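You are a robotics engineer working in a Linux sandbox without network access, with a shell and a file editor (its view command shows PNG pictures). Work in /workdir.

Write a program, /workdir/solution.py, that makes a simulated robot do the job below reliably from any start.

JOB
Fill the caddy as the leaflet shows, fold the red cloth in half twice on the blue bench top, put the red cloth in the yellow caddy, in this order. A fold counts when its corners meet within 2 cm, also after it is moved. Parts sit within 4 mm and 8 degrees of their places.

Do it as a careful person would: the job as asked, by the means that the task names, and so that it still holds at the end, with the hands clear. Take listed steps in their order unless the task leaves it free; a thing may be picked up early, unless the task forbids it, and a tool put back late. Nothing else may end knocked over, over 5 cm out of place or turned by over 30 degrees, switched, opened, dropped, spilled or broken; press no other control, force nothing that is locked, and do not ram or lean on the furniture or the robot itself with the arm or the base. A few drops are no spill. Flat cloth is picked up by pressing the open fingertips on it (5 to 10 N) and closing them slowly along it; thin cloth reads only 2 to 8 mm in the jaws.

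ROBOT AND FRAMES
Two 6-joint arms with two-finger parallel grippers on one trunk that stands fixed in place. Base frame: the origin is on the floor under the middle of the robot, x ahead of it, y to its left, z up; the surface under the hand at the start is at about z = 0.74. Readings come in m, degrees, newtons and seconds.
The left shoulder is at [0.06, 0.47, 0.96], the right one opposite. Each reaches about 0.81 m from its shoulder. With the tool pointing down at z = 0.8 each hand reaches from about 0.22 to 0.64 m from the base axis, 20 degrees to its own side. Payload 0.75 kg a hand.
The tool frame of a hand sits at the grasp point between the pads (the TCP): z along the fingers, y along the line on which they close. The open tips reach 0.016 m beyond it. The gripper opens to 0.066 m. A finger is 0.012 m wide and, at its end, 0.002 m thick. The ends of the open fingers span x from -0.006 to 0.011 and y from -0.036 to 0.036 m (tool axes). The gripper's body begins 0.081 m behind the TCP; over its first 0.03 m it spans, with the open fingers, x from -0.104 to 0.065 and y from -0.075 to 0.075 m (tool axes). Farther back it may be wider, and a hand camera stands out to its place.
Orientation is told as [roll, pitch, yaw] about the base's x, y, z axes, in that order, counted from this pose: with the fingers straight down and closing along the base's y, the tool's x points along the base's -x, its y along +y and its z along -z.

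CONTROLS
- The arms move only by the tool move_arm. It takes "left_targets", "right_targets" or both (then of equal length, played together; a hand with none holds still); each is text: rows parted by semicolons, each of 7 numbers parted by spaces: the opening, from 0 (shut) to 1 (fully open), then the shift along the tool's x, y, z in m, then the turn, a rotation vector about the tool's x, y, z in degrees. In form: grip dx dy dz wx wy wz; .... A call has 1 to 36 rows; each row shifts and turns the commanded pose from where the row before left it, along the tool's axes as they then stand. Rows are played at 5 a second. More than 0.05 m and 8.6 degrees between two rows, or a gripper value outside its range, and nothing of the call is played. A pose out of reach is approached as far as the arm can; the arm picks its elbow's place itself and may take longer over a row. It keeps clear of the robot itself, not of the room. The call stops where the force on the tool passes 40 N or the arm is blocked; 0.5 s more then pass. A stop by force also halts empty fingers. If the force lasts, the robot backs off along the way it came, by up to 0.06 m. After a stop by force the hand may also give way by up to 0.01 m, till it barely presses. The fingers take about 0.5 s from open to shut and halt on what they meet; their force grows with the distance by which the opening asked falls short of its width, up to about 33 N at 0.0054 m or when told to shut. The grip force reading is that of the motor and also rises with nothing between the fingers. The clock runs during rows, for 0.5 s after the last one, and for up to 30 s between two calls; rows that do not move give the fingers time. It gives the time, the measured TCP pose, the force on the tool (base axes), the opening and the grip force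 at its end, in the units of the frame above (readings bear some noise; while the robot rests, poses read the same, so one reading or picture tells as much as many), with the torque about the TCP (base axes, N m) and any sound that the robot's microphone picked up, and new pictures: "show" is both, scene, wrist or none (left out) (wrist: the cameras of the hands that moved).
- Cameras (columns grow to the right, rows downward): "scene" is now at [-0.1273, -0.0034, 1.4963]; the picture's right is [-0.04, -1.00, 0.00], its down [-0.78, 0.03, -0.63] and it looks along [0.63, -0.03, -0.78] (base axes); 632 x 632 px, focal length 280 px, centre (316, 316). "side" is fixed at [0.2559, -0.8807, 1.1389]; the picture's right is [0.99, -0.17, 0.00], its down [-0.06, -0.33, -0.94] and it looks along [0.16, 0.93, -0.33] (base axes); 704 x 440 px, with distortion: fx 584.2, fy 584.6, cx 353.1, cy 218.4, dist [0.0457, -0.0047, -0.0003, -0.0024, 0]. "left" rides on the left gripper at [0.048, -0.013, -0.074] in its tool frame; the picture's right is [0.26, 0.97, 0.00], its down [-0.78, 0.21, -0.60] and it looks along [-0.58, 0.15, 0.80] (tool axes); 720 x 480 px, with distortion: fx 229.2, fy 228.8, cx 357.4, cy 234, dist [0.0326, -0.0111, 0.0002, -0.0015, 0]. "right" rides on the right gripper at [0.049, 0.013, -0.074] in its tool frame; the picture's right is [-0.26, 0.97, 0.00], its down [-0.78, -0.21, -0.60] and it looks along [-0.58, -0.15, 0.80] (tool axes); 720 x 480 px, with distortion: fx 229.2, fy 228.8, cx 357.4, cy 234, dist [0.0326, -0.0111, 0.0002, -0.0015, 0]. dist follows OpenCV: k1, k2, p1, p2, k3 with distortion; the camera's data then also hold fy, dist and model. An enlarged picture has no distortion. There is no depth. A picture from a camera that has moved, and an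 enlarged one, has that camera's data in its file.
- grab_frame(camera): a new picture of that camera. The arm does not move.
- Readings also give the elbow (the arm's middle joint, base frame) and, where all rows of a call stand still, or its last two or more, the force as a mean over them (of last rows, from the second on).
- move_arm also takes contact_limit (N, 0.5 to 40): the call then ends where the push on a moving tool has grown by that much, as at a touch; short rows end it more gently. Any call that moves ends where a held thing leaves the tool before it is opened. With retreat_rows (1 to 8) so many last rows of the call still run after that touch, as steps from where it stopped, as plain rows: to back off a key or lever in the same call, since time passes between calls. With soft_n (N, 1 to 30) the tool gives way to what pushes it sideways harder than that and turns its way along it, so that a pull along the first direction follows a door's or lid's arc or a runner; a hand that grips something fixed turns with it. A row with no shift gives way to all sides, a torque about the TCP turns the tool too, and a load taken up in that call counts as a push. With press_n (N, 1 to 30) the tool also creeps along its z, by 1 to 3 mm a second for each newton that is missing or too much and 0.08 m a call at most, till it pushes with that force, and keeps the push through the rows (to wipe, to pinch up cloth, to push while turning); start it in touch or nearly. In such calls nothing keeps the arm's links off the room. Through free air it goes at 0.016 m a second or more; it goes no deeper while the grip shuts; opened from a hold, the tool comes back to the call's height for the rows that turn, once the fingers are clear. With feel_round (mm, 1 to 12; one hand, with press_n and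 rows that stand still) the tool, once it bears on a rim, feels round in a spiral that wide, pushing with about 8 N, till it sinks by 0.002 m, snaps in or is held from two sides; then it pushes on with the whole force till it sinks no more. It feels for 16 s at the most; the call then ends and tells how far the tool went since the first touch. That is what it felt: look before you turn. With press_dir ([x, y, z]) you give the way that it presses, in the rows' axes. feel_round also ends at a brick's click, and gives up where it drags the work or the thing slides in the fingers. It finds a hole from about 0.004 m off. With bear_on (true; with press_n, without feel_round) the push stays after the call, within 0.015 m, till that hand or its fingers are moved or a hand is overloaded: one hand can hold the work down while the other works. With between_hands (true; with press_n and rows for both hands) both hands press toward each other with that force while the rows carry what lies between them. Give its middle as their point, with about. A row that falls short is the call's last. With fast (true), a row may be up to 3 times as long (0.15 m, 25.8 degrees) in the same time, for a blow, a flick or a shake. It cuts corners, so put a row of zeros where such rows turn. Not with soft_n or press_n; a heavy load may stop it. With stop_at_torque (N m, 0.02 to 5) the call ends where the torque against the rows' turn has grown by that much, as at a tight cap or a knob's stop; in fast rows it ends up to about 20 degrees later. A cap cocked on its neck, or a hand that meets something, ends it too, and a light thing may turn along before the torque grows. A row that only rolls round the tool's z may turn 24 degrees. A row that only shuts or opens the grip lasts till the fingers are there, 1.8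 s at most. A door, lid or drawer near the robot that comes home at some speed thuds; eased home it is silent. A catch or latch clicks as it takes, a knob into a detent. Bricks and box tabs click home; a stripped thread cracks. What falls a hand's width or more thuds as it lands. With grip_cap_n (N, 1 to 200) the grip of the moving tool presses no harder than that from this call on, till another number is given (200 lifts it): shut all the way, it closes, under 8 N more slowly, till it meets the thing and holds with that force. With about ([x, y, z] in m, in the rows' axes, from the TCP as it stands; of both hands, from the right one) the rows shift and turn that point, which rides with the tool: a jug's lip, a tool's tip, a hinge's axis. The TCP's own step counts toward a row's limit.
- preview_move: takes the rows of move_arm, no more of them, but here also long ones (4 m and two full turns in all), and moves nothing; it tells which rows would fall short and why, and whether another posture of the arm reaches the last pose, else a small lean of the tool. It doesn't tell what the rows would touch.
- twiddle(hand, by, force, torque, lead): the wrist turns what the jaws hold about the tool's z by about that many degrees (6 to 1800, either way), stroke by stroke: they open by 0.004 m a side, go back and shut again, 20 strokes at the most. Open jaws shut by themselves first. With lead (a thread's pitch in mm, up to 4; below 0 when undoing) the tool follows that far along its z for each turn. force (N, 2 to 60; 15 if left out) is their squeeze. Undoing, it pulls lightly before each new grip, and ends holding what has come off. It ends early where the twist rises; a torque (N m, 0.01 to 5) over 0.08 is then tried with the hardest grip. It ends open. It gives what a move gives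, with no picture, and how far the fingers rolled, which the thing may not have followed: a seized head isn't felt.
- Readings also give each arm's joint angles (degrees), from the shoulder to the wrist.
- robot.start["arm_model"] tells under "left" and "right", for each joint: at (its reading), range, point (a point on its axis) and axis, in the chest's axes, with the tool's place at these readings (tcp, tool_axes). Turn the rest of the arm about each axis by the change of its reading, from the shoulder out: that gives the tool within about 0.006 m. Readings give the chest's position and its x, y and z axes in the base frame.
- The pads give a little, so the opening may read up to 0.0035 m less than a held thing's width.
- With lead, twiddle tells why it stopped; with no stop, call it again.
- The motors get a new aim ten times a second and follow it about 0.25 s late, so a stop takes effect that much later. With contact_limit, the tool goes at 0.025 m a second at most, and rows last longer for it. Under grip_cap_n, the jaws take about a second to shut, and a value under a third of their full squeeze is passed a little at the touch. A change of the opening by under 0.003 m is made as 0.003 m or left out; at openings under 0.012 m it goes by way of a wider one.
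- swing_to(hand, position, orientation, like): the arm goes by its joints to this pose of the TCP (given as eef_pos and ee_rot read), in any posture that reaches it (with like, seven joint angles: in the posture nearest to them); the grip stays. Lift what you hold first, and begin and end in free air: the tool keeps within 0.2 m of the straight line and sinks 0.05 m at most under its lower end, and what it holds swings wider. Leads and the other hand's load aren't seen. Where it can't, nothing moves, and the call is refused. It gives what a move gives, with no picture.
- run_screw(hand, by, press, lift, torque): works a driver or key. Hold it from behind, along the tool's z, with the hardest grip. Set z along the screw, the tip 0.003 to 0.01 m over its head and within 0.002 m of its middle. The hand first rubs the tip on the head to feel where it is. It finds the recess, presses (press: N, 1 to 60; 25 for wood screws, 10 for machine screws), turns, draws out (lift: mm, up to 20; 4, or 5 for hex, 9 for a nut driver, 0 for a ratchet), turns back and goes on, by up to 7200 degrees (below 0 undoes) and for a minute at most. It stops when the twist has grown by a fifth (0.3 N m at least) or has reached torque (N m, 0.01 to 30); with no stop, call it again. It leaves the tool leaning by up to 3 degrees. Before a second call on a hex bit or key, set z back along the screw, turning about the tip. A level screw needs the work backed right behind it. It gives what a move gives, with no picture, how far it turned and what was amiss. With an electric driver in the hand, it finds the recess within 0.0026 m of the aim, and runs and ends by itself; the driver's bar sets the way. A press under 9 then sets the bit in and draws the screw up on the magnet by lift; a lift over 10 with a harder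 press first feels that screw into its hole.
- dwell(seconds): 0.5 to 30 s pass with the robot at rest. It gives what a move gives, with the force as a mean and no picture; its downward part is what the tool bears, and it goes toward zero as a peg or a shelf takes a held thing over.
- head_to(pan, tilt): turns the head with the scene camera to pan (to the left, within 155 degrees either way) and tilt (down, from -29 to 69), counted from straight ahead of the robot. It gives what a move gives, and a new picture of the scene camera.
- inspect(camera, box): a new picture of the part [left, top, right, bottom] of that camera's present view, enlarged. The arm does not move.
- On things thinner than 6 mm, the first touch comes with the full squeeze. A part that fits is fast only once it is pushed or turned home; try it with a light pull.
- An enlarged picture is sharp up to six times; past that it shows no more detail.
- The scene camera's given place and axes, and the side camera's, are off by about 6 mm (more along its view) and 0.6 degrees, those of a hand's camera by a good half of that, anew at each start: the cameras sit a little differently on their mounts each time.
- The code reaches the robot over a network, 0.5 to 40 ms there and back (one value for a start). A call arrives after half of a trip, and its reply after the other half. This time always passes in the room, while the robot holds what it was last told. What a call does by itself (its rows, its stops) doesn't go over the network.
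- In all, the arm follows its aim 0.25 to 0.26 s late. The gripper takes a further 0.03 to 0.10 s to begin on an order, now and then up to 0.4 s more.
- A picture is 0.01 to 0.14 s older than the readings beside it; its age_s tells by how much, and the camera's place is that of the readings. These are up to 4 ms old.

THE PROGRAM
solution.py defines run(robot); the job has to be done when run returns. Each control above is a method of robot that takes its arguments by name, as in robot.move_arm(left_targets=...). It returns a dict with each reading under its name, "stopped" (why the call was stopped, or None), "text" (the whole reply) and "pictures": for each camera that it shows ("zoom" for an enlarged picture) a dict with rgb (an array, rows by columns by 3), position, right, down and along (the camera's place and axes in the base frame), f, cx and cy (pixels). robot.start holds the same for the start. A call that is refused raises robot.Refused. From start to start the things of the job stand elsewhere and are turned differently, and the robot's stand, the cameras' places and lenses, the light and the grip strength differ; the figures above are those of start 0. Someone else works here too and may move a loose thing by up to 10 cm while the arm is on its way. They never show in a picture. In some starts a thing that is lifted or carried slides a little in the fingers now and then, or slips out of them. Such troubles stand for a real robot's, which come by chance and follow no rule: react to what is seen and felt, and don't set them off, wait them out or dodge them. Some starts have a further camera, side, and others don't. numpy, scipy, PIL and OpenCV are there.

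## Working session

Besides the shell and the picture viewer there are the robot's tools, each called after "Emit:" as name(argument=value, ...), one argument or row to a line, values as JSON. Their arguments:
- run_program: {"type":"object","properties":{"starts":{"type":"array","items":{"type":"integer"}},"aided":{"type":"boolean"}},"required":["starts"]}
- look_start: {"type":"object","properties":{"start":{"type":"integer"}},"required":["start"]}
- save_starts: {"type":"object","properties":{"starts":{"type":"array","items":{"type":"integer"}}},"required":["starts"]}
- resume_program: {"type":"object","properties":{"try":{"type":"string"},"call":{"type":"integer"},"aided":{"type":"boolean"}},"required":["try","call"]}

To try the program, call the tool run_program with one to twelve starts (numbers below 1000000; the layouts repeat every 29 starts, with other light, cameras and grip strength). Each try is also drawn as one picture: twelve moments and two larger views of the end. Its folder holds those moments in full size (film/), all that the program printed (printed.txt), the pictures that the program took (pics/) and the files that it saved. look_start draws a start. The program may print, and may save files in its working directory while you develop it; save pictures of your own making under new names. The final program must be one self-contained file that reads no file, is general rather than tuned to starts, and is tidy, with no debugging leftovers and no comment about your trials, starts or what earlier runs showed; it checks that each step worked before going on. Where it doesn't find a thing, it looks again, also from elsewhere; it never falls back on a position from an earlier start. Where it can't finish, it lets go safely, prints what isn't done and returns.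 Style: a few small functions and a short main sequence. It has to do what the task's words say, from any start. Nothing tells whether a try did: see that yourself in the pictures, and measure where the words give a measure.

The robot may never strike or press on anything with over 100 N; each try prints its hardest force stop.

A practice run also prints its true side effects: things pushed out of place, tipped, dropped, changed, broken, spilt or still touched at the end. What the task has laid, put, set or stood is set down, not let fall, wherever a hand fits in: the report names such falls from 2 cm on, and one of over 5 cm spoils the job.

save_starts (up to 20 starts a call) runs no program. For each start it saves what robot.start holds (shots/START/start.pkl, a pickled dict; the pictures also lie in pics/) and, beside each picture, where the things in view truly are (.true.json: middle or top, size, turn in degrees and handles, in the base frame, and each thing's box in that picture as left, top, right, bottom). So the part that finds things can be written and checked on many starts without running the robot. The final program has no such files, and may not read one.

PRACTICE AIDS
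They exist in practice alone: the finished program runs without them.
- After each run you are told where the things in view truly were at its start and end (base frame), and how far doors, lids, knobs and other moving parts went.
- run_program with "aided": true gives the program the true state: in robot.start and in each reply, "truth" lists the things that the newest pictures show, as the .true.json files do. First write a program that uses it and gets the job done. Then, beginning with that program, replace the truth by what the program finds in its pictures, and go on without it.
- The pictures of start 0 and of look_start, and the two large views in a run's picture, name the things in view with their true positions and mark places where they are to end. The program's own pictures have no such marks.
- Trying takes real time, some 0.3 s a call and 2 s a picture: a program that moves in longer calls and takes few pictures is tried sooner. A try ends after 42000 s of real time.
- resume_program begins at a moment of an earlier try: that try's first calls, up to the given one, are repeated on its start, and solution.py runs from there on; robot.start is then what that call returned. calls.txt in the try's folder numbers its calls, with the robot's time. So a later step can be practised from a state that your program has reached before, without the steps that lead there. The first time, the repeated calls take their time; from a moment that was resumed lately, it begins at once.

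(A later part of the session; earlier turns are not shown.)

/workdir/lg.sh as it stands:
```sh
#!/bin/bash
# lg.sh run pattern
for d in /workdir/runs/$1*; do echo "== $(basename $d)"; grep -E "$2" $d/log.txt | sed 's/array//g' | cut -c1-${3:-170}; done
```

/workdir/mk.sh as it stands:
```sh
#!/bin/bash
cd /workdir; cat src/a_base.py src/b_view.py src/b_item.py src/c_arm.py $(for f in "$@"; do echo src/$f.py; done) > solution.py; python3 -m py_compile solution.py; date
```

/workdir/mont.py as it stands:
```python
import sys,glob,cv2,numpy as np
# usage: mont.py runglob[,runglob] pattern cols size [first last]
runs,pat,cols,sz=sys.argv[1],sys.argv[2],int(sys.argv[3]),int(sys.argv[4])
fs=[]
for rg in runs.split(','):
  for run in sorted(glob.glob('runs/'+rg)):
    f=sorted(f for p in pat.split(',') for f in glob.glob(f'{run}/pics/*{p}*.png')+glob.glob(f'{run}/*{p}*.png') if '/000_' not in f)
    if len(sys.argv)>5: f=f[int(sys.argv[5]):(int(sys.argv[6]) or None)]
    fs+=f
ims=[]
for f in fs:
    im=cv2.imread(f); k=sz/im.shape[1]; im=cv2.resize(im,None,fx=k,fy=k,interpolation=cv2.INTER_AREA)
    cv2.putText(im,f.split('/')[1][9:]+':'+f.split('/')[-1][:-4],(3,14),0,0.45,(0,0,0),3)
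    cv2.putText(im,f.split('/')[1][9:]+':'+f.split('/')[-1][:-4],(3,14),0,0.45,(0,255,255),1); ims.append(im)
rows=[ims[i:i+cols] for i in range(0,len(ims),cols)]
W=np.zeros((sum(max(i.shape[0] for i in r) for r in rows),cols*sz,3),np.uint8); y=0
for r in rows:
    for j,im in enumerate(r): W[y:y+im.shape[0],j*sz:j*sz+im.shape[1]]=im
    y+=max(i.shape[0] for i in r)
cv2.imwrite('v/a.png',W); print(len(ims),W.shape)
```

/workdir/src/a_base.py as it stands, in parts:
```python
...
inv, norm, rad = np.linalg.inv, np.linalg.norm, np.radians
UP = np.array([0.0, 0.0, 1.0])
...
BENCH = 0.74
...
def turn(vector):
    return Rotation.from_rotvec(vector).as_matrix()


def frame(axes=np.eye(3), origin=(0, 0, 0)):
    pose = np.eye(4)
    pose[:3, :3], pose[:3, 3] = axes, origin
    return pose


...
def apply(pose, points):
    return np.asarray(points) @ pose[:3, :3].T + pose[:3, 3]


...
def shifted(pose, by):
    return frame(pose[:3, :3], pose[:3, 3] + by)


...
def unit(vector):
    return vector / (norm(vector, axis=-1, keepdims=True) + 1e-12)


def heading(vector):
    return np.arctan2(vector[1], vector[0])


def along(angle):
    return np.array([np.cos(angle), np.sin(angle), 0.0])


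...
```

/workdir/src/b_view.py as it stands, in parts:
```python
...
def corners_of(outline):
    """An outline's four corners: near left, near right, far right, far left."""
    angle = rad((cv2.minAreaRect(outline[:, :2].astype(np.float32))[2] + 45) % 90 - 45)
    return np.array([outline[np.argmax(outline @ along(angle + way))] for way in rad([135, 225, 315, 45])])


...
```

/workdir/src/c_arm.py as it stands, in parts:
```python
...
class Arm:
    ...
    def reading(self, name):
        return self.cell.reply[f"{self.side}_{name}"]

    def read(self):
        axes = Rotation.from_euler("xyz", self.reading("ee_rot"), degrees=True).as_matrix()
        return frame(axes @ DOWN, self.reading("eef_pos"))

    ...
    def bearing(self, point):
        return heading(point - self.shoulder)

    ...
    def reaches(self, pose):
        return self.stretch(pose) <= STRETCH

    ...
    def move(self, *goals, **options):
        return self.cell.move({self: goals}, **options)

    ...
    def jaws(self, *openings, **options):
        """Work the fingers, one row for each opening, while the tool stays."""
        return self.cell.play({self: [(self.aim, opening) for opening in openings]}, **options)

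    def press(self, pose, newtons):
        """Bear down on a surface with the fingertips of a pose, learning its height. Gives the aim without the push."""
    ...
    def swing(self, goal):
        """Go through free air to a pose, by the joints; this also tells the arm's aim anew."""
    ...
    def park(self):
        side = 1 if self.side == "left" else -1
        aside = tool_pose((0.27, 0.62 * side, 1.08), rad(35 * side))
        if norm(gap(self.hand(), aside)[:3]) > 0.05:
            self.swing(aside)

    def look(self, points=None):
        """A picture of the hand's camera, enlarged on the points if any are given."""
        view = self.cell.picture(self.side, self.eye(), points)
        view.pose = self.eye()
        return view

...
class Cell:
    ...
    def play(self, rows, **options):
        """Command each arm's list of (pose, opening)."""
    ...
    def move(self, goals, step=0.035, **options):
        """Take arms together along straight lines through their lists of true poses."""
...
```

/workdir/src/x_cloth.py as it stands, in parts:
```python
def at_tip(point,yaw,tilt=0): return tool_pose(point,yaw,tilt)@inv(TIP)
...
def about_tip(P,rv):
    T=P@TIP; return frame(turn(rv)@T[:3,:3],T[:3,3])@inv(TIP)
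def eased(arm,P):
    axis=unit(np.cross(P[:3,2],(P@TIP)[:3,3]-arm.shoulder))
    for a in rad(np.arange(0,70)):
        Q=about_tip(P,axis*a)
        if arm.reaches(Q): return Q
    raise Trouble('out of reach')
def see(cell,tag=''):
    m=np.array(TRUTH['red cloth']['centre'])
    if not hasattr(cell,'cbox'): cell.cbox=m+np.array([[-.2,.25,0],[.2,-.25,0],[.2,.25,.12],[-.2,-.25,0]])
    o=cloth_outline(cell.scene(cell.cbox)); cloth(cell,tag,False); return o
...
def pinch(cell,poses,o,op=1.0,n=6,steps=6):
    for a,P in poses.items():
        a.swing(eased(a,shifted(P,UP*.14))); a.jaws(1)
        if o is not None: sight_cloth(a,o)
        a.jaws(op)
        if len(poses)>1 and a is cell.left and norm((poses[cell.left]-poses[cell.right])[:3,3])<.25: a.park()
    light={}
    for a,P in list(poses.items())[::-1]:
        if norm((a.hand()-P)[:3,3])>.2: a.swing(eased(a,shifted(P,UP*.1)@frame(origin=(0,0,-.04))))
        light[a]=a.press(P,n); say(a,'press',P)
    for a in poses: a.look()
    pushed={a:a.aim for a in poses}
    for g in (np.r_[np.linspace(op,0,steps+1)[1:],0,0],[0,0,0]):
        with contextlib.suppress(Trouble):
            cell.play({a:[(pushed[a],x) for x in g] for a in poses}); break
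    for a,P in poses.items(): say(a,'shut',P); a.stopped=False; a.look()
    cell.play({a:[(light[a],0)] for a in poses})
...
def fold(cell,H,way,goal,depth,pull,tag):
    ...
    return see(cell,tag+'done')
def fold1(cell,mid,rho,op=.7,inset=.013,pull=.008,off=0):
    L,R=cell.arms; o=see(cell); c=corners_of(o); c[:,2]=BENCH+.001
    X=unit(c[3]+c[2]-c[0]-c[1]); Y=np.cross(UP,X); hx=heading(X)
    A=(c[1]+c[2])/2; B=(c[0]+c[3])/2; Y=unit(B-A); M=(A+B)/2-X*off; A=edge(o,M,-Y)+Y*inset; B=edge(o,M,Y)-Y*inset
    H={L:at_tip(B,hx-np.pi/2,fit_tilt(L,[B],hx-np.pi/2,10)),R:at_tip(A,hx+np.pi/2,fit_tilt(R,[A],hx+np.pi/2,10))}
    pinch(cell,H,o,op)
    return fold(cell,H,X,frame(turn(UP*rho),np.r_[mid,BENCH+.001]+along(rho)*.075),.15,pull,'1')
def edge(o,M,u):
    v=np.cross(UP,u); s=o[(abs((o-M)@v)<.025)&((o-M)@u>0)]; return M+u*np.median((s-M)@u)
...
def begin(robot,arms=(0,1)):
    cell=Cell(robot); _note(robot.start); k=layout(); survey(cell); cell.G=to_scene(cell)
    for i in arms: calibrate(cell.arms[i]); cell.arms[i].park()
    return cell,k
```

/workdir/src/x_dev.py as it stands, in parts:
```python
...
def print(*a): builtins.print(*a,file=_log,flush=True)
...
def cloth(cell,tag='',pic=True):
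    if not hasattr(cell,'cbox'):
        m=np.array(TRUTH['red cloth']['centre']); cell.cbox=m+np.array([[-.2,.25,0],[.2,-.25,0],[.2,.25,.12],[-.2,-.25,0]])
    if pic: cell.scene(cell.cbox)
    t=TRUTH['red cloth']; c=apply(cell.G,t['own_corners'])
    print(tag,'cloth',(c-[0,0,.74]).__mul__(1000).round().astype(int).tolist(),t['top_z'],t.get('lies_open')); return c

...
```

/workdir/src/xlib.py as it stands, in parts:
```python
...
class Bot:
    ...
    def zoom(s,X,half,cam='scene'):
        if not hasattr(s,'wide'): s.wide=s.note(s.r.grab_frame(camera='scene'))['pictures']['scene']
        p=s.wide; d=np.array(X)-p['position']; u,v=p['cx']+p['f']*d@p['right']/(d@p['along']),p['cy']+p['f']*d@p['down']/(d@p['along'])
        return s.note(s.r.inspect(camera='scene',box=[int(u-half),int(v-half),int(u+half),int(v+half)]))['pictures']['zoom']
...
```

View /workdir/v/a.png

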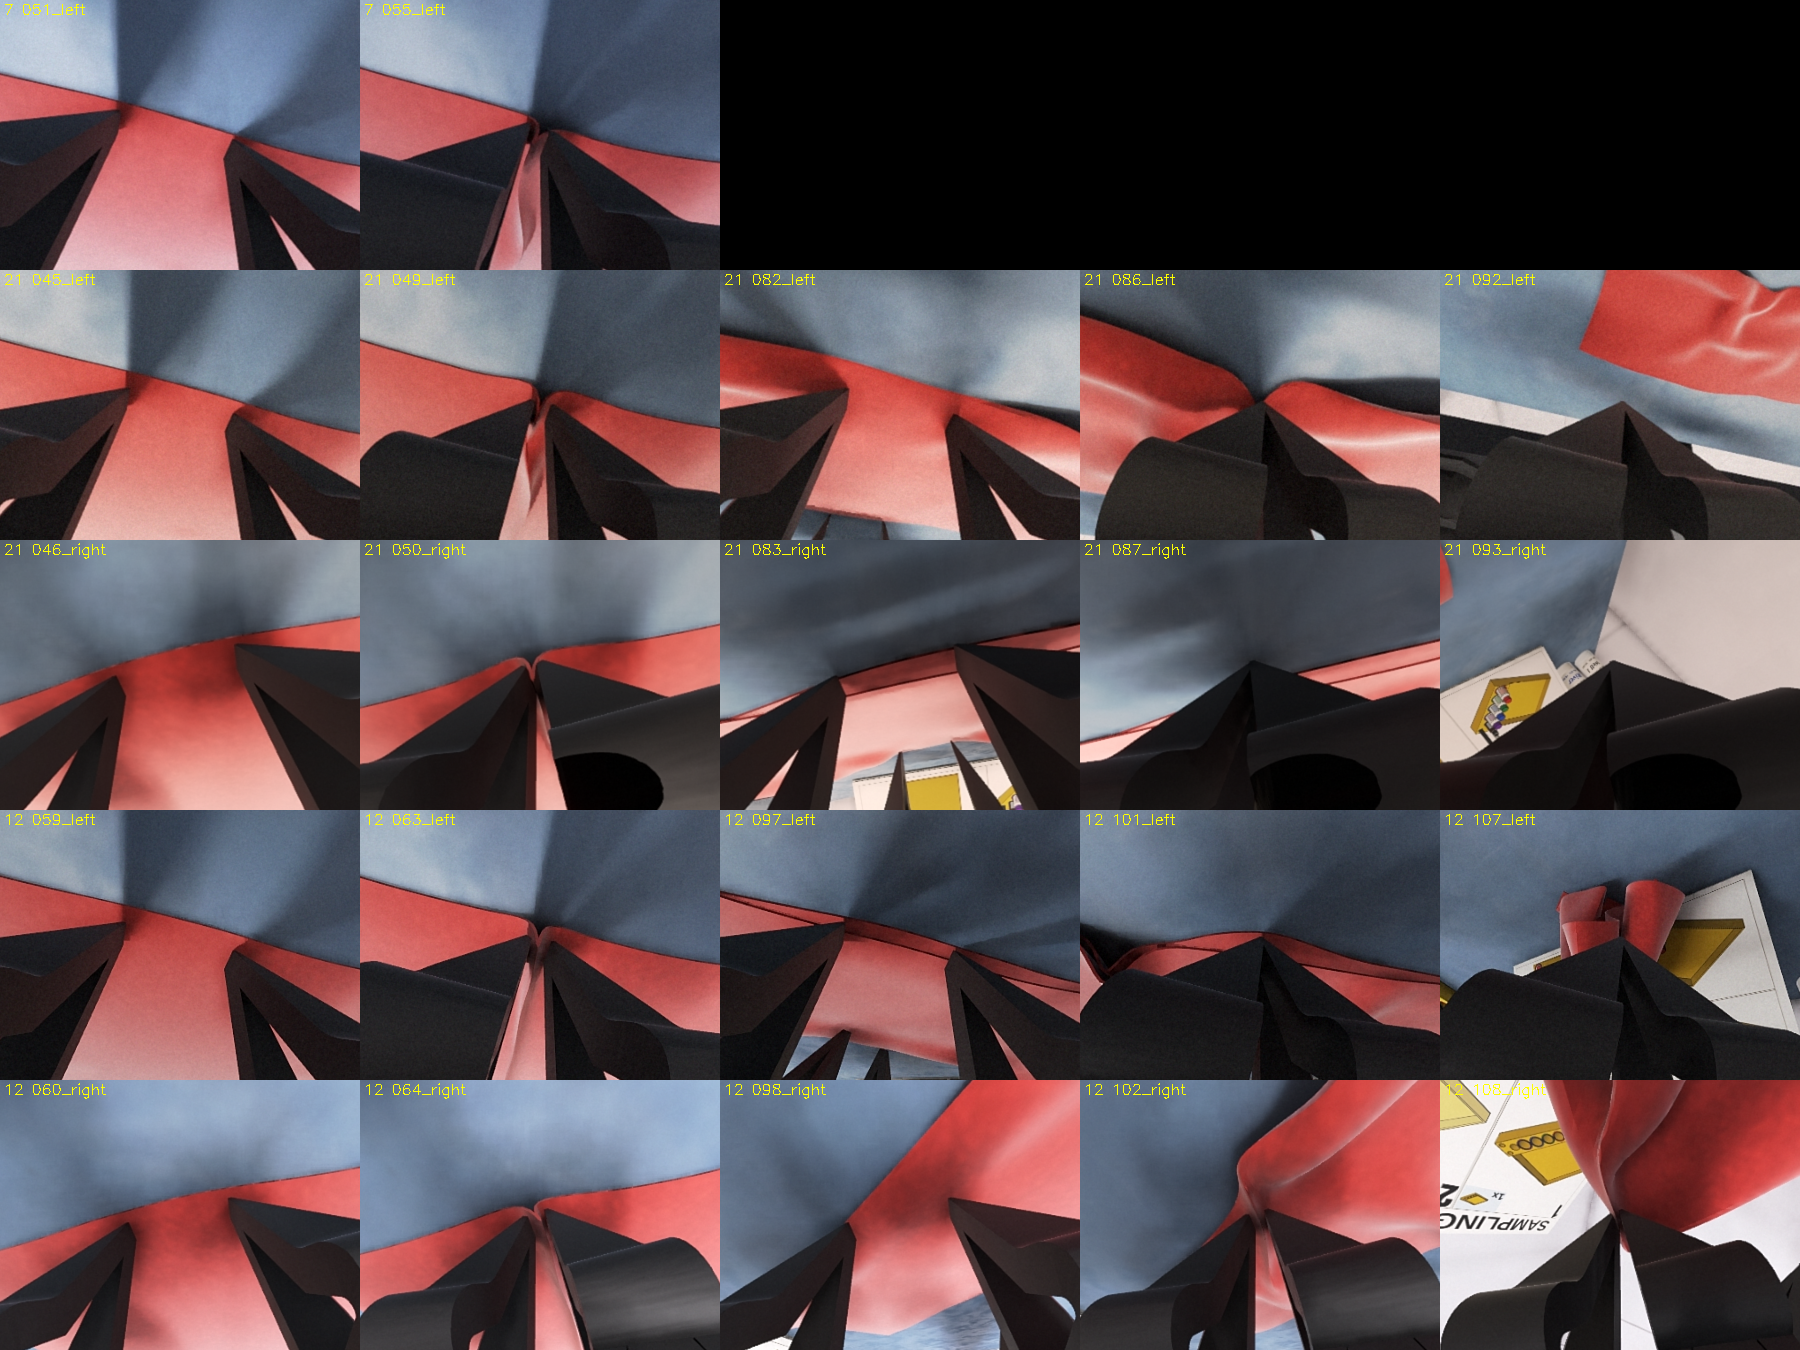

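```bash
cd /workdir && python3 - <<'E'
s=open('src/x_cloth.py').read()
s=s.replace("op=.7,inset=.013,pull=.008,off=0","op=.7,inset=.019,pull=.008,off=0,way=1")
s=s.replace("return fold(cell,H,X,frame(turn(UP*rho),np.r_[mid,BENCH+.001]+along(rho)*.075),.15,pull,'1')","rho+=np.pi*(way<0); return fold(cell,H,X*way,frame(turn(UP*rho),np.r_[mid,BENCH+.001]+along(rho)*.075),.15,pull,'1')")
s=s.replace("""    for a in poses: a.look()
    pushed""","""    if len(poses)==1: a.look()
    pushed""").replace("a.stopped=False; a.look()","a.stopped=False")
s+='''
def save(cell): pickle.dump(dict(errors=[(a.errors,a.doubt,a.aim,a.leaning) for a in cell.arms],caddy=cell.caddy,G=cell.G,se=cell.scene_error),open('state.pkl','wb'))
def strip(o,rho=0):
    c=apply(frame(turn(UP*rho)),corners_of(apply(frame(turn(UP*-rho)),o))); Y=unit(c[0]+c[3]-c[1]-c[2]); M=c.mean(0); M[2]=BENCH
    return M,np.cross(Y,UP),Y
def scoop_pose(a,E,out,op,roll,clear=.005):
    half=op*.033; g=E+out*(clear-half*np.cos(roll))+UP*((half+.002)*np.sin(roll))
    yaw=heading(np.cross(out,UP)); yaw+=np.pi*(np.cos(yaw-a.bearing(g))<0)
    return next(P for t in rad(np.arange(0,45,2)) for P in [about_tip(at_tip(g+UP*.008*np.sin(t),yaw,t),np.cross(UP,out)*roll)] if a.reaches(P))
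'''
open('src/x_cloth.py','w').write(s)
E
cat > src/e14.py <<'E'
@guarded
def run(robot):
    cell,k=begin(robot); L,R=cell.arms
    o=fold1(cell,(.38,.07),0,way=-1); save(cell)
    for a,(op,roll,push) in zip((L,R),{21:((.6,5,0),(1,4,0)),12:((1,4,0),(.6,5,0)),6:((.6,10,0),(.6,40,.03)),19:((.6,35,.03),(.8,8,0))}[k]):
        M,X,Y=strip(o); out=Y if a is L else -Y
        P=scoop_pose(a,edge(o,M,out),out,op,rad(roll))
        if push:
            a.swing(shifted(P,UP*.1)); a.jaws(op); light=a.press(P,3); a.look()
            cell.play({a:[(shifted(a.aim,-out*push*s/6),op) for s in range(1,7)]}); a.look(); a.jaws(.4,.2,0,0,0); P=shifted(P,-out*push)
        else: pinch(cell,{a:P},o,op,7)
        a.move(shifted(P,UP*.02),eased(a,shifted(P,UP*.1-out*.03)),step=.02); a.look(); cloth(cell,f'{op} {roll} lifted'); print(a.reading('finger_gap'))
        a.move(shifted(P,UP*.006+out*.02),step=.02); a.jaws(.3,.6,op); a.move(eased(a,shifted(P,UP*.1+out*.03))); a.park()
        o=see(cell,'after')
E
./mk.sh x_dev x_cloth e14
```

```text
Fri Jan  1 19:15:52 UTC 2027
```

Emit:
run_program(
  starts=[12,21,6,19],
  aided=true,
)

```text
start 12: the program ran to its end; ended at 134 s after 103 calls; force stops 0; side effects: none; picture: runs/023_start12/film.png
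truly, at the start (base frame, m): red capped bottle middle [0.269, -0.446, 0.782], turned -63.0 degrees; green capped bottle middle [0.274, -0.356, 0.782], turned -107.0 degrees; blue capped bottle middle [0.263, -0.554, 0.782], turned -49.0 degrees; purple capped bottle middle [0.42, -0.227, 0.782], turned 9.0 degrees; small spirit bottle middle [0.35, -0.222, 0.785], turned 122.0 degrees; thermometer case middle [0.643, -0.229, 0.807], turned -94.0 degrees; black labelling marker middle [0.646, -0.181, 0.807], turned -94.0 degrees; red cloth middle [0.415, 0.072, 0.741], its own corners [[0.259, 0.269, 0.741], [0.263, -0.113, 0.742], [0.562, -0.119, 0.741], [0.558, 0.263, 0.741]], 100% lying open; blue bench top top [0.56, -0.095, 0.74], turned -90.0 degrees; yellow caddy top [0.467, -0.477, 0.745], turned 75.0 degrees; yellow caddy middle [0.474, -0.45, 0.757], turned 75.0 degrees; leaflet middle [0.682, 0.089, 0.873], turned -89.0 degrees; pen stand middle [0.645, -0.205, 0.755], turned -94.0 degrees
truly, at the end (base frame, m): red capped bottle middle [0.269, -0.446, 0.782], turned -63.0 degrees; green capped bottle middle [0.274, -0.356, 0.782], turned -107.0 degrees; blue capped bottle middle [0.263, -0.554, 0.782], turned -49.0 degrees; purple capped bottle middle [0.42, -0.227, 0.782], turned 9.0 degrees; small spirit bottle middle [0.35, -0.222, 0.785], turned 122.0 degrees; thermometer case middle [0.643, -0.229, 0.807], turned -94.0 degrees; black labelling marker middle [0.646, -0.181, 0.807], turned -94.0 degrees; red cloth middle [0.356, 0.053, 0.743], its own corners [[0.412, 0.256, 0.741], [0.439, -0.118, 0.741], [0.408, -0.144, 0.741], [0.421, 0.234, 0.742]], 52% lying open; blue bench top top [0.56, -0.095, 0.74], turned -90.0 degrees; yellow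 caddy top [0.467, -0.477, 0.745], turned 75.0 degrees; yellow caddy middle [0.474, -0.45, 0.757], turned 75.0 degrees

start 21: the program ran to its end; ended at 116 s after 93 calls; force stops 0; side effects: none; picture: runs/023_start21/film.png
truly, at the start (base frame, m): red capped bottle middle [0.276, -0.443, 0.782], turned 178.0 degrees; green capped bottle middle [0.284, -0.244, 0.782], turned 101.0 degrees; blue capped bottle middle [0.326, -0.587, 0.782], turned 141.0 degrees; purple capped bottle middle [0.334, -0.172, 0.782], turned 89.0 degrees; small spirit bottle middle [0.439, -0.173, 0.785], turned -179.0 degrees; thermometer case middle [0.614, -0.236, 0.807], turned -87.0 degrees; black labelling marker middle [0.612, -0.188, 0.807], turned -87.0 degrees; red cloth middle [0.377, 0.079, 0.741], its own corners [[0.209, 0.266, 0.741], [0.237, -0.115, 0.742], [0.536, -0.102, 0.741], [0.508, 0.278, 0.741]], 100% lying open; blue bench top top [0.56, -0.045, 0.74], turned -90.0 degrees; yellow caddy top [0.447, -0.434, 0.745], turned 91.0 degrees; yellow caddy middle [0.447, -0.406, 0.757], turned 91.0 degrees; pen stand middle [0.613, -0.212, 0.755], turned -87.0 degrees
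truly, at the end (base frame, m): red capped bottle middle [0.276, -0.443, 0.782], turned 178.0 degrees; green capped bottle middle [0.284, -0.244, 0.782], turned 101.0 degrees; blue capped bottle middle [0.326, -0.587, 0.782], turned 141.0 degrees; purple capped bottle middle [0.334, -0.172, 0.782], turned 89.0 degrees; small spirit bottle middle [0.439, -0.173, 0.785], turned -179.0 degrees; thermometer case middle [0.614, -0.236, 0.807], turned -87.0 degrees; black labelling marker middle [0.612, -0.188, 0.807], turned -87.0 degrees; red cloth middle [0.361, 0.086, 0.743], its own corners [[0.419, 0.285, 0.741], [0.435, -0.089, 0.741], [0.425, -0.106, 0.741], [0.426, 0.275, 0.742]], 52% lying open; blue bench top top [0.56, -0.045, 0.74], turned -90.0 degrees; yellow caddy top [0.447, -0.434, 0.745], turned 91.0 degrees; yellow caddy middle [0.447, -0.406, 0.757], turned 91.0 degrees

start 6: the program ran to its end; ended at 85 s after 69 calls; force stops 0; side effects: none; picture: runs/023_start6/film.png
truly, at the start (base frame, m): red capped bottle middle [0.347, -0.332, 0.782], turned 48.0 degrees; green capped bottle middle [0.399, -0.254, 0.782], turned -22.0 degrees; blue capped bottle middle [0.354, -0.482, 0.782], turned -89.0 degrees; purple capped bottle middle [0.318, -0.593, 0.782], turned -29.0 degrees; small spirit bottle middle [0.311, -0.209, 0.785], turned -120.0 degrees; thermometer case middle [0.661, -0.174, 0.807], turned -106.0 degrees; black labelling marker middle [0.674, -0.128, 0.807], turned -106.0 degrees; red cloth middle [0.455, 0.02, 0.741], its own corners [[0.285, 0.205, 0.741], [0.318, -0.176, 0.742], [0.616, -0.159, 0.741], [0.583, 0.221, 0.741]], 100% lying open; blue bench top top [0.61, -0.095, 0.74], turned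 -90.0 degrees; yellow caddy top [0.574, -0.518, 0.745], turned 119.0 degrees; yellow caddy middle [0.56, -0.494, 0.757], turned 119.0 degrees; pen stand middle [0.667, -0.151, 0.755], turned -106.0 degrees
truly, at the end (base frame, m): red capped bottle middle [0.347, -0.332, 0.782], turned 48.0 degrees; green capped bottle middle [0.399, -0.254, 0.782], turned -22.0 degrees; blue capped bottle middle [0.354, -0.482, 0.782], turned -89.0 degrees; purple capped bottle middle [0.318, -0.593, 0.782], turned -29.0 degrees; small spirit bottle middle [0.311, -0.209, 0.785], turned -120.0 degrees; thermometer case middle [0.661, -0.174, 0.807], turned -106.0 degrees; black labelling marker middle [0.674, -0.128, 0.807], turned -106.0 degrees; red cloth middle [0.366, 0.062, 0.743], its own corners [[0.433, 0.261, 0.741], [0.435, -0.117, 0.741], [0.415, -0.133, 0.741], [0.441, 0.245, 0.743]], 52% lying open; blue bench top top [0.61, -0.095, 0.74], turned -90.0 degrees; yellow caddy top [0.574, -0.518, 0.745], turned 119.0 degrees

start 19: the program ran to its end; ended at 76 s after 56 calls; force stops 1, the hardest at 44 N; side effects: tap cloth is still touched; picture: runs/023_start19/film.png
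truly, at the start (base frame, m): red capped bottle middle [0.289, -0.35, 0.782], turned 92.0 degrees; green capped bottle middle [0.371, -0.133, 0.782], turned 115.0 degrees; blue capped bottle middle [0.24, -0.276, 0.782], turned -91.0 degrees; purple capped bottle middle [0.265, -0.432, 0.782], turned -9.0 degrees; small spirit bottle middle [0.232, -0.227, 0.785], turned -100.0 degrees; thermometer case middle [0.604, -0.099, 0.807], turned -100.0 degrees; black labelling marker middle [0.612, -0.052, 0.807], turned -100.0 degrees; red cloth middle [0.418, 0.088, 0.741], its own corners [[0.254, 0.279, 0.741], [0.274, -0.103, 0.742], [0.573, -0.097, 0.741], [0.553, 0.285, 0.741]], 100% lying open; blue bench top top [0.56, 0.005, 0.74], turned -90.0 degrees; yellow caddy top [0.509, -0.32, 0.745], turned -172.0 degrees; yellow caddy middle [0.481, -0.324, 0.757], turned -172.0 degrees; pen stand middle [0.608, -0.076, 0.755], turned -100.0 degrees; leaflet middle [0.769, 0.062, 0.873], turned -94.0 degrees
truly, at the end (base frame, m): red capped bottle middle [0.289, -0.35, 0.782], turned 92.0 degrees; green capped bottle middle [0.369, -0.142, 0.782], turned 114.0 degrees; blue capped bottle middle [0.24, -0.276, 0.782], turned -91.0 degrees; purple capped bottle middle [0.265, -0.432, 0.782], turned -9.0 degrees; small spirit bottle middle [0.232, -0.227, 0.785], turned -100.0 degrees; thermometer case middle [0.604, -0.099, 0.807], turned -100.0 degrees; black labelling marker middle [0.612, -0.052, 0.807], turned -100.0 degrees; red cloth middle [0.368, 0.076, 0.742], its own corners [[0.434, 0.274, 0.741], [0.432, -0.107, 0.741], [0.434, -0.118, 0.742], [0.44, 0.263, 0.742]], 53% lying open; blue bench top top [0.56, 0.005, 0.74], turned -90.0 degrees;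 yellow caddy top [0.509, -0.32, 0.745], turned -172.0 degrees; pen stand middle [0.608, -0.076, 0.755], turned -100.0 degrees; leaflet middle [0.769, 0.062, 0.873], turned -94.0 degrees
```

```bash
cd /workdir && ./lg.sh 023 'cloth|^\[|^0|grips|STOP|Trouble|Refused|Error|stretch|TEXT|StopIt' 200; python3 mont.py '023*' zoom 5 360 9 0
```

```text
== 023_start12
 cloth [[267, 272, 1], [271, -110, 2], [569, -116, 1], [566, 266, 1]] 0.743 1.0
1up cloth [[471, 260, 40], [482, -121, 44], [478, -140, 70], [487, 240, 37]] 0.928 0.12
[0.0019, 0.0026]
1done cloth [[438, 256, 1], [434, -124, 1], [413, -143, 1], [443, 237, 2]] 0.759 0.53
1 4 lifted cloth [[427, 191, 126], [438, -99, 1], [420, -115, 1], [423, 173, 144]] 0.886 0.41
0.0026
after cloth [[425, 286, 1], [438, -89, 1], [421, -104, 1], [432, 273, 2]] 0.759 0.51
STOP 118.6 stopped in row 3 (right hand): the held thing left the tool; the commanded pose is now the measured one
0.6 5 lifted cloth [[430, 265, 1], [431, -109, 1], [433, -59, 118], [438, 242, 1]] 0.871 0.44
0.0019
after cloth [[420, 259, 1], [447, -115, 1], [415, -141, 1], [429, 237, 2]] 0.765 0.52
== 023_start19
 cloth [[258, 271, 1], [274, -111, 2], [573, -108, 1], [557, 274, 1]] 0.743 1.0
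1up cloth [[482, 269, 42], [478, -112, 40], [482, -123, 42], [496, 258, 42]] 0.928 0.11
[0.0021, 0.0023]
1done cloth [[438, 265, 1], [432, -117, 1], [434, -128, 2], [443, 255, 2]] 0.759 0.54
STOP 76.0 stopped in row 5 (left hand): the force on the tool passed its limit at 44 N (the readings are from after the stop); the commanded pose is now the measured one
    raise Trouble(reply["stopped"])
<run_path>.Trouble: stopped in row 5 (left hand): the force on the tool passed its limit at 44 N (the readings are from after the stop); the commanded pose is now the measured one
== 023_start21
 cloth [[213, 262, 1], [242, -119, 2], [541, -105, 1], [512, 275, 1]] 0.743 1.0
1up cloth [[487, 267, 41], [481, -115, 42], [483, -126, 45], [493, 256, 40]] 0.931 0.12
[0.0019, 0.0026]
1done cloth [[430, 270, 1], [434, -112, 1], [434, -124, 2], [436, 259, 2]] 0.759 0.55
0.6 5 lifted cloth [[419, 246, 103], [436, -84, 1], [438, -93, 2], [425, 250, 112]] 0.862 0.45
0.0029
after cloth [[422, 301, 1], [436, -70, 1], [438, -80, 2], [428, 302, 2]] 0.759 0.52
1 4 lifted cloth [[423, 291, 1], [437, -85, 1], [424, -57, 111], [431, 281, 2]] 0.866 0.47
0.0022
after cloth [[422, 281, 1], [440, -93, 1], [430, -110, 1], [430, 271, 2]] 0.761 0.52
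== 023_start6
 cloth [[284, 208, 1], [324, -173, 2], [621, -150, 1], [582, 229, 1]] 0.743 1.0
1up cloth [[471, 267, 46], [453, -114, 51], [466, -131, 75], [486, 244, 44]] 0.931 0.12
[0.0025, 0.0025]
1done cloth [[436, 266, 1], [440, -114, 1], [417, -134, 1], [440, 246, 2]] 0.759 0.52
STOP 84.8 stopped in row 4 (left hand): the held thing left the tool; the commanded pose is now the measured one
    raise Trouble(reply["stopped"])
<run_path>.Trouble: stopped in row 4 (left hand): the held thing left the tool; the commanded pose is now the measured one
12 (1080, 1800, 3)
```

View /workdir/v/a.png

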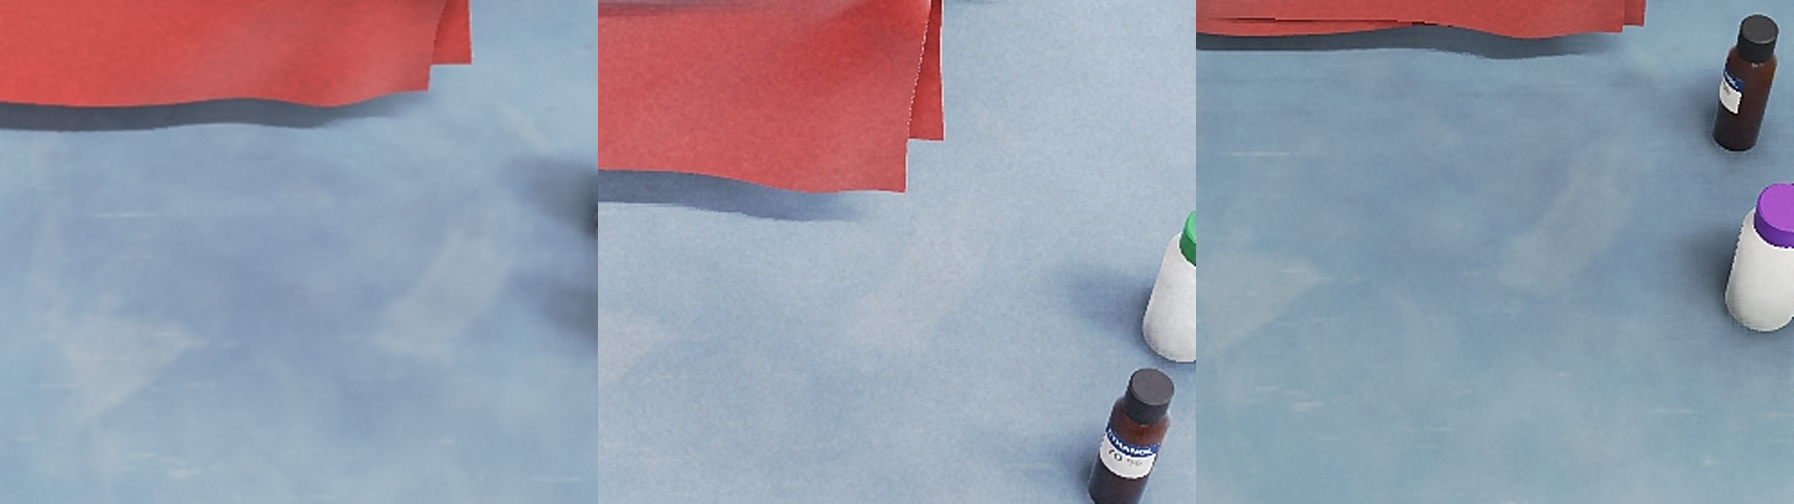

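```bash
cd /workdir && cat > t18.py <<'E'
import re,glob,numpy as np,json
for d in sorted(glob.glob('runs/01[12]_*')+glob.glob('runs/02[1-9]_*')):
    L=open(d+'/log.txt').read().split('\n')
    cl=[np.array(json.loads(re.search(r'\[\[.*\]\]',l).group())) for l in L if ' cloth [[' in l]
    if len(cl)<3: continue
    out=d[5:].ljust(12)
    for s,(n,f) in (('l',(0,3)),('r',(1,2))):
        c=cl[0][:,:2].astype(float); X=c[2]+c[3]-c[0]-c[1]; X/=np.linalg.norm(X); Y=np.array([-X[1],X[0]]); m=(c[n]+c[f])/2
        for tag in ('press','shut'):
            l=next(l for l in L if l.startswith(f'{tag} {s}')); v=[[float(x) for x in re.split('[ ,]+',g.strip())] for g in re.findall(r'\[([^\]]*)\]',l)]
            p=np.array(v[0][:2])*1e3-m; out+=f' {s}:({p@X:4.1f},{p@Y:5.1f})' if tag=='press' else f' {p@X:4.1f} roll {v[1][4]:4.1f} Fz {v[2][2]:4.1f}'
        out+=f' z {cl[1][n,2]:3d} {cl[1][f,2]:3d} d {np.linalg.norm(cl[2][n]-cl[2][f]):3.0f} |'
    print(out)
E
python3 t18.py; python3 - <<'E'
import cv2,glob,numpy as np
a=[cv2.imread(f)[200:480,300:632] for f in (sorted(glob.glob(f'/workdir/runs/023_start{s}/pics/*zoom.png'))[8] for s in (12,6,21))]
cv2.imwrite('/workdir/v/a.png',np.hstack([cv2.resize(i,None,fx=1.8,fy=1.8,interpolation=cv2.INTER_CUBIC) for i in a]))
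E
```

```text
011_start12  l:( 0.0,-25.0) -0.0 roll  0.0 Fz 17.0 z  41  38 d  15 | r:(-1.9, 21.0) -3.9 roll -0.3 Fz 19.2 z  39  42 d  10 |
011_start16  l:( 1.7,-22.9)  0.7 roll -0.3 Fz 17.0 z  46  41 d  15 | r:( 1.7, 25.7)  0.6 roll -0.5 Fz 14.9 z  33  41 d  10 |
011_start19  l:( 1.3,-16.5)  0.3 roll -0.1 Fz 10.6 z  51  46 d  14 | r:( 1.7, 15.5)  0.7 roll -0.1 Fz 12.8 z  47  46 d  11 |
011_start22  l:( 0.9,-34.3) -1.1 roll -0.1 Fz 15.0 z  44  41 d  14 | r:(-1.7, 27.3) -3.6 roll -0.8 Fz 15.5 z  42  46 d   9 |
012_start12  l:(-3.1,-22.1) -3.1 roll  0.1 Fz 18.2 z  41  39 d  13 | r:(-1.9, 22.0) -5.0 roll -0.4 Fz 19.0 z  39  41 d   8 |
012_start16  l:( 2.7,-23.9)  1.7 roll -0.3 Fz 17.3 z  42  39 d  13 | r:( 0.9, 22.6)  0.9 roll -0.2 Fz 12.4 z  37  39 d  10 |
012_start19  l:(-2.7,-23.5) -2.7 roll  0.1 Fz 14.6 z  46  43 d  14 | r:(-0.3, 19.5) -0.3 roll -0.2 Fz 17.9 z  39  42 d  10 |
012_start22  l:( 5.3,-26.7)  4.3 roll -0.5 Fz  3.9 z  53  54 d  18 | r:( 0.4, 18.1) -1.6 roll -1.1 Fz  0.9 z  62  68 d   9 |
021_start12  l:(-1.9,-24.6) -3.9 roll  0.1 Fz 16.7 z  43  40 d  18 | r:( 2.9, 26.6)  1.9 roll -0.6 Fz 14.9 z  52  79 d  47 |
021_start21  l:( 2.4,-23.6)  1.4 roll  0.0 Fz 17.6 z  40  36 d  19 | r:(-0.6, 21.0) -1.6 roll -0.2 Fz 16.5 z  40  42 d  14 |
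021_start6   l:( 1.7,-25.7)  2.7 roll -0.5 Fz 10.9 z  43  41 d  35 | r:( 3.9, 25.8)  3.0 roll -0.3 Fz  9.3 z  59 117 d 162 |
021_start7   l:(-0.2,-22.5) -1.2 roll -0.2 Fz  3.4 z  54  48 d  16 | r:( 1.1, 28.0)  0.0 roll  0.3 Fz  1.9 z  56  61 d  12 |
022_start12  l:(-1.1,-18.5) -2.1 roll -0.4 Fz 17.4 z  43  40 d  15 | r:(-3.6,  5.4) -3.6 roll -0.3 Fz 14.1 z  42  48 d  13 |
022_start21  l:( 3.7,-18.7)  1.7 roll -0.1 Fz 21.6 z  42  25 d  19 | r:(-1.3,  5.1) -1.3 roll -0.2 Fz 15.6 z  39  42 d  20 |
022_start6   l:( 2.2,-18.7)  3.1 roll -0.6 Fz  9.5 z  39  38 d  29 | r:( 2.8, 10.8)  0.9 roll -0.1 Fz 11.4 z  54  67 d  28 |
022_start7   l:( 4.8,-17.4)  5.7 roll -0.2 Fz 11.1 z  35  67 d  53 | r:(-0.6,  9.0) -2.6 roll -0.1 Fz 17.1 z  45  53 d  40 |
023_start12  l:(-0.0,-23.0) -1.0 roll -0.2 Fz 16.3 z  40  37 d  20 | r:( 1.7, 14.0) -0.3 roll -0.5 Fz  9.2 z  44  70 d  28 |
023_start19  l:(-1.7,-23.5) -1.7 roll  0.1 Fz 17.7 z  42  42 d  11 | r:(-1.4, 11.5) -2.4 roll -0.1 Fz 16.6 z  40  42 d  11 |
023_start21  l:( 1.4,-23.6)  0.4 roll  0.1 Fz 16.0 z  41  40 d  13 | r:(-1.0, 11.1) -2.0 roll -0.2 Fz 14.0 z  42  45 d  12 |
023_start6   l:( 1.3,-23.7)  1.2 roll -0.8 Fz 11.4 z  46  44 d  20 | r:( 2.6, 15.3)  2.7 roll -0.5 Fz 11.1 z  51  75 d  30 |
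```

View /workdir/v/a.png

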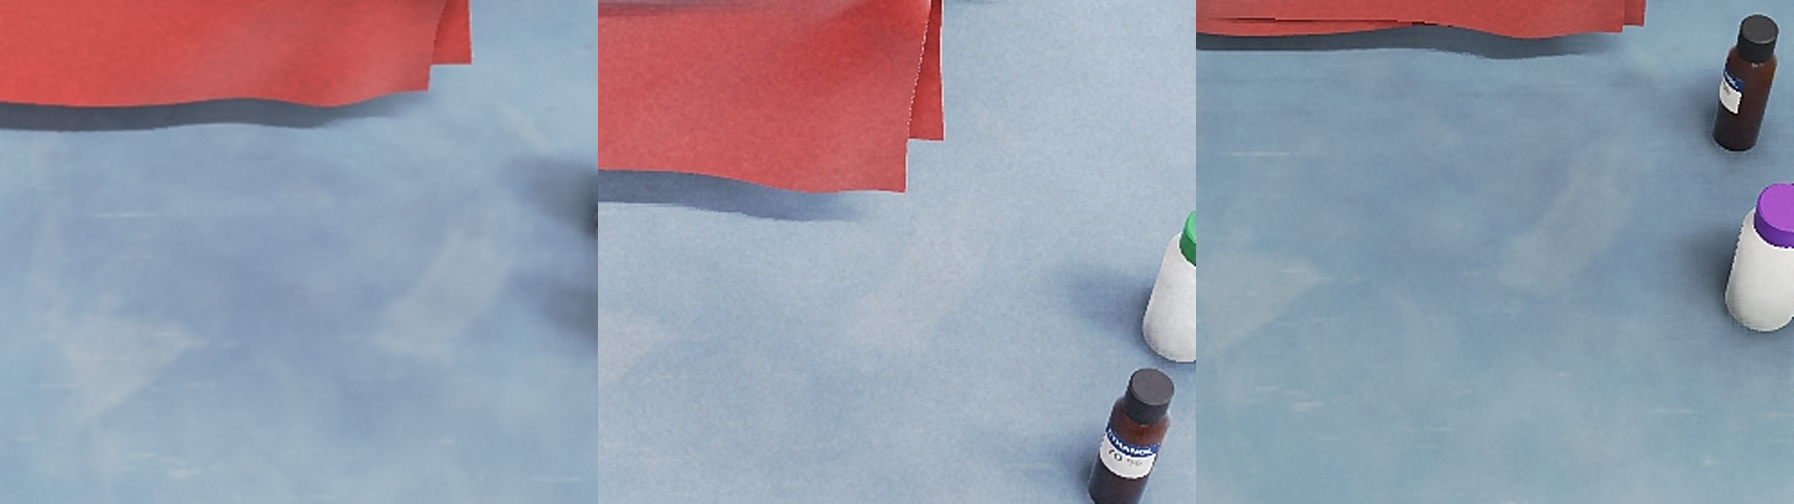

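```bash
cd /workdir && python3 - <<'E'
import cv2,glob,numpy as np
r=[]
for s,side in ((21,'left'),(12,'left'),(21,'right')):
    for f in sorted(glob.glob(f'runs/023_start{s}/pics/*{side}.png'))[-2:]:
        r.append(cv2.resize(cv2.imread(f)[0:400,100:620],(520,400)))
z=[cv2.resize(cv2.imread(f)[y:y+200,x:x+260],(520,400),interpolation=cv2.INTER_CUBIC) for f,x,y in (('runs/023_start21/pics/081_zoom.png',40,190),('runs/023_start12/pics/090_zoom.png',80,210),('runs/023_start21/pics/104_zoom.png',350,190))]
cv2.imwrite('v/a.png',np.vstack([np.hstack(r[0::2]),np.hstack(r[1::2]),np.hstack(z)]))
E
grep -n "" runs/023_start21/calls.txt | sed -n 50,66p | cut -c1-120
```

```text
50:50 65.2 s move_arm
51:51 67.3 s move_arm
52:52 69.7 s swing_to
53:53 72.4 s swing_to
54:54 72.4 s inspect
55:55 74.5 s swing_to
56:56 75.9 s move_arm
57:57 75.9 s grab_frame
58:58 76.9 s move_arm
59:59 78.3 s move_arm
60:60 79.0 s move_arm
61:61 79.7 s move_arm
62:62 80.9 s move_arm
63:63 82.2 s move_arm
64:64 82.2 s grab_frame
65:65 84.4 s move_arm
66:66 85.1 s move_arm
```

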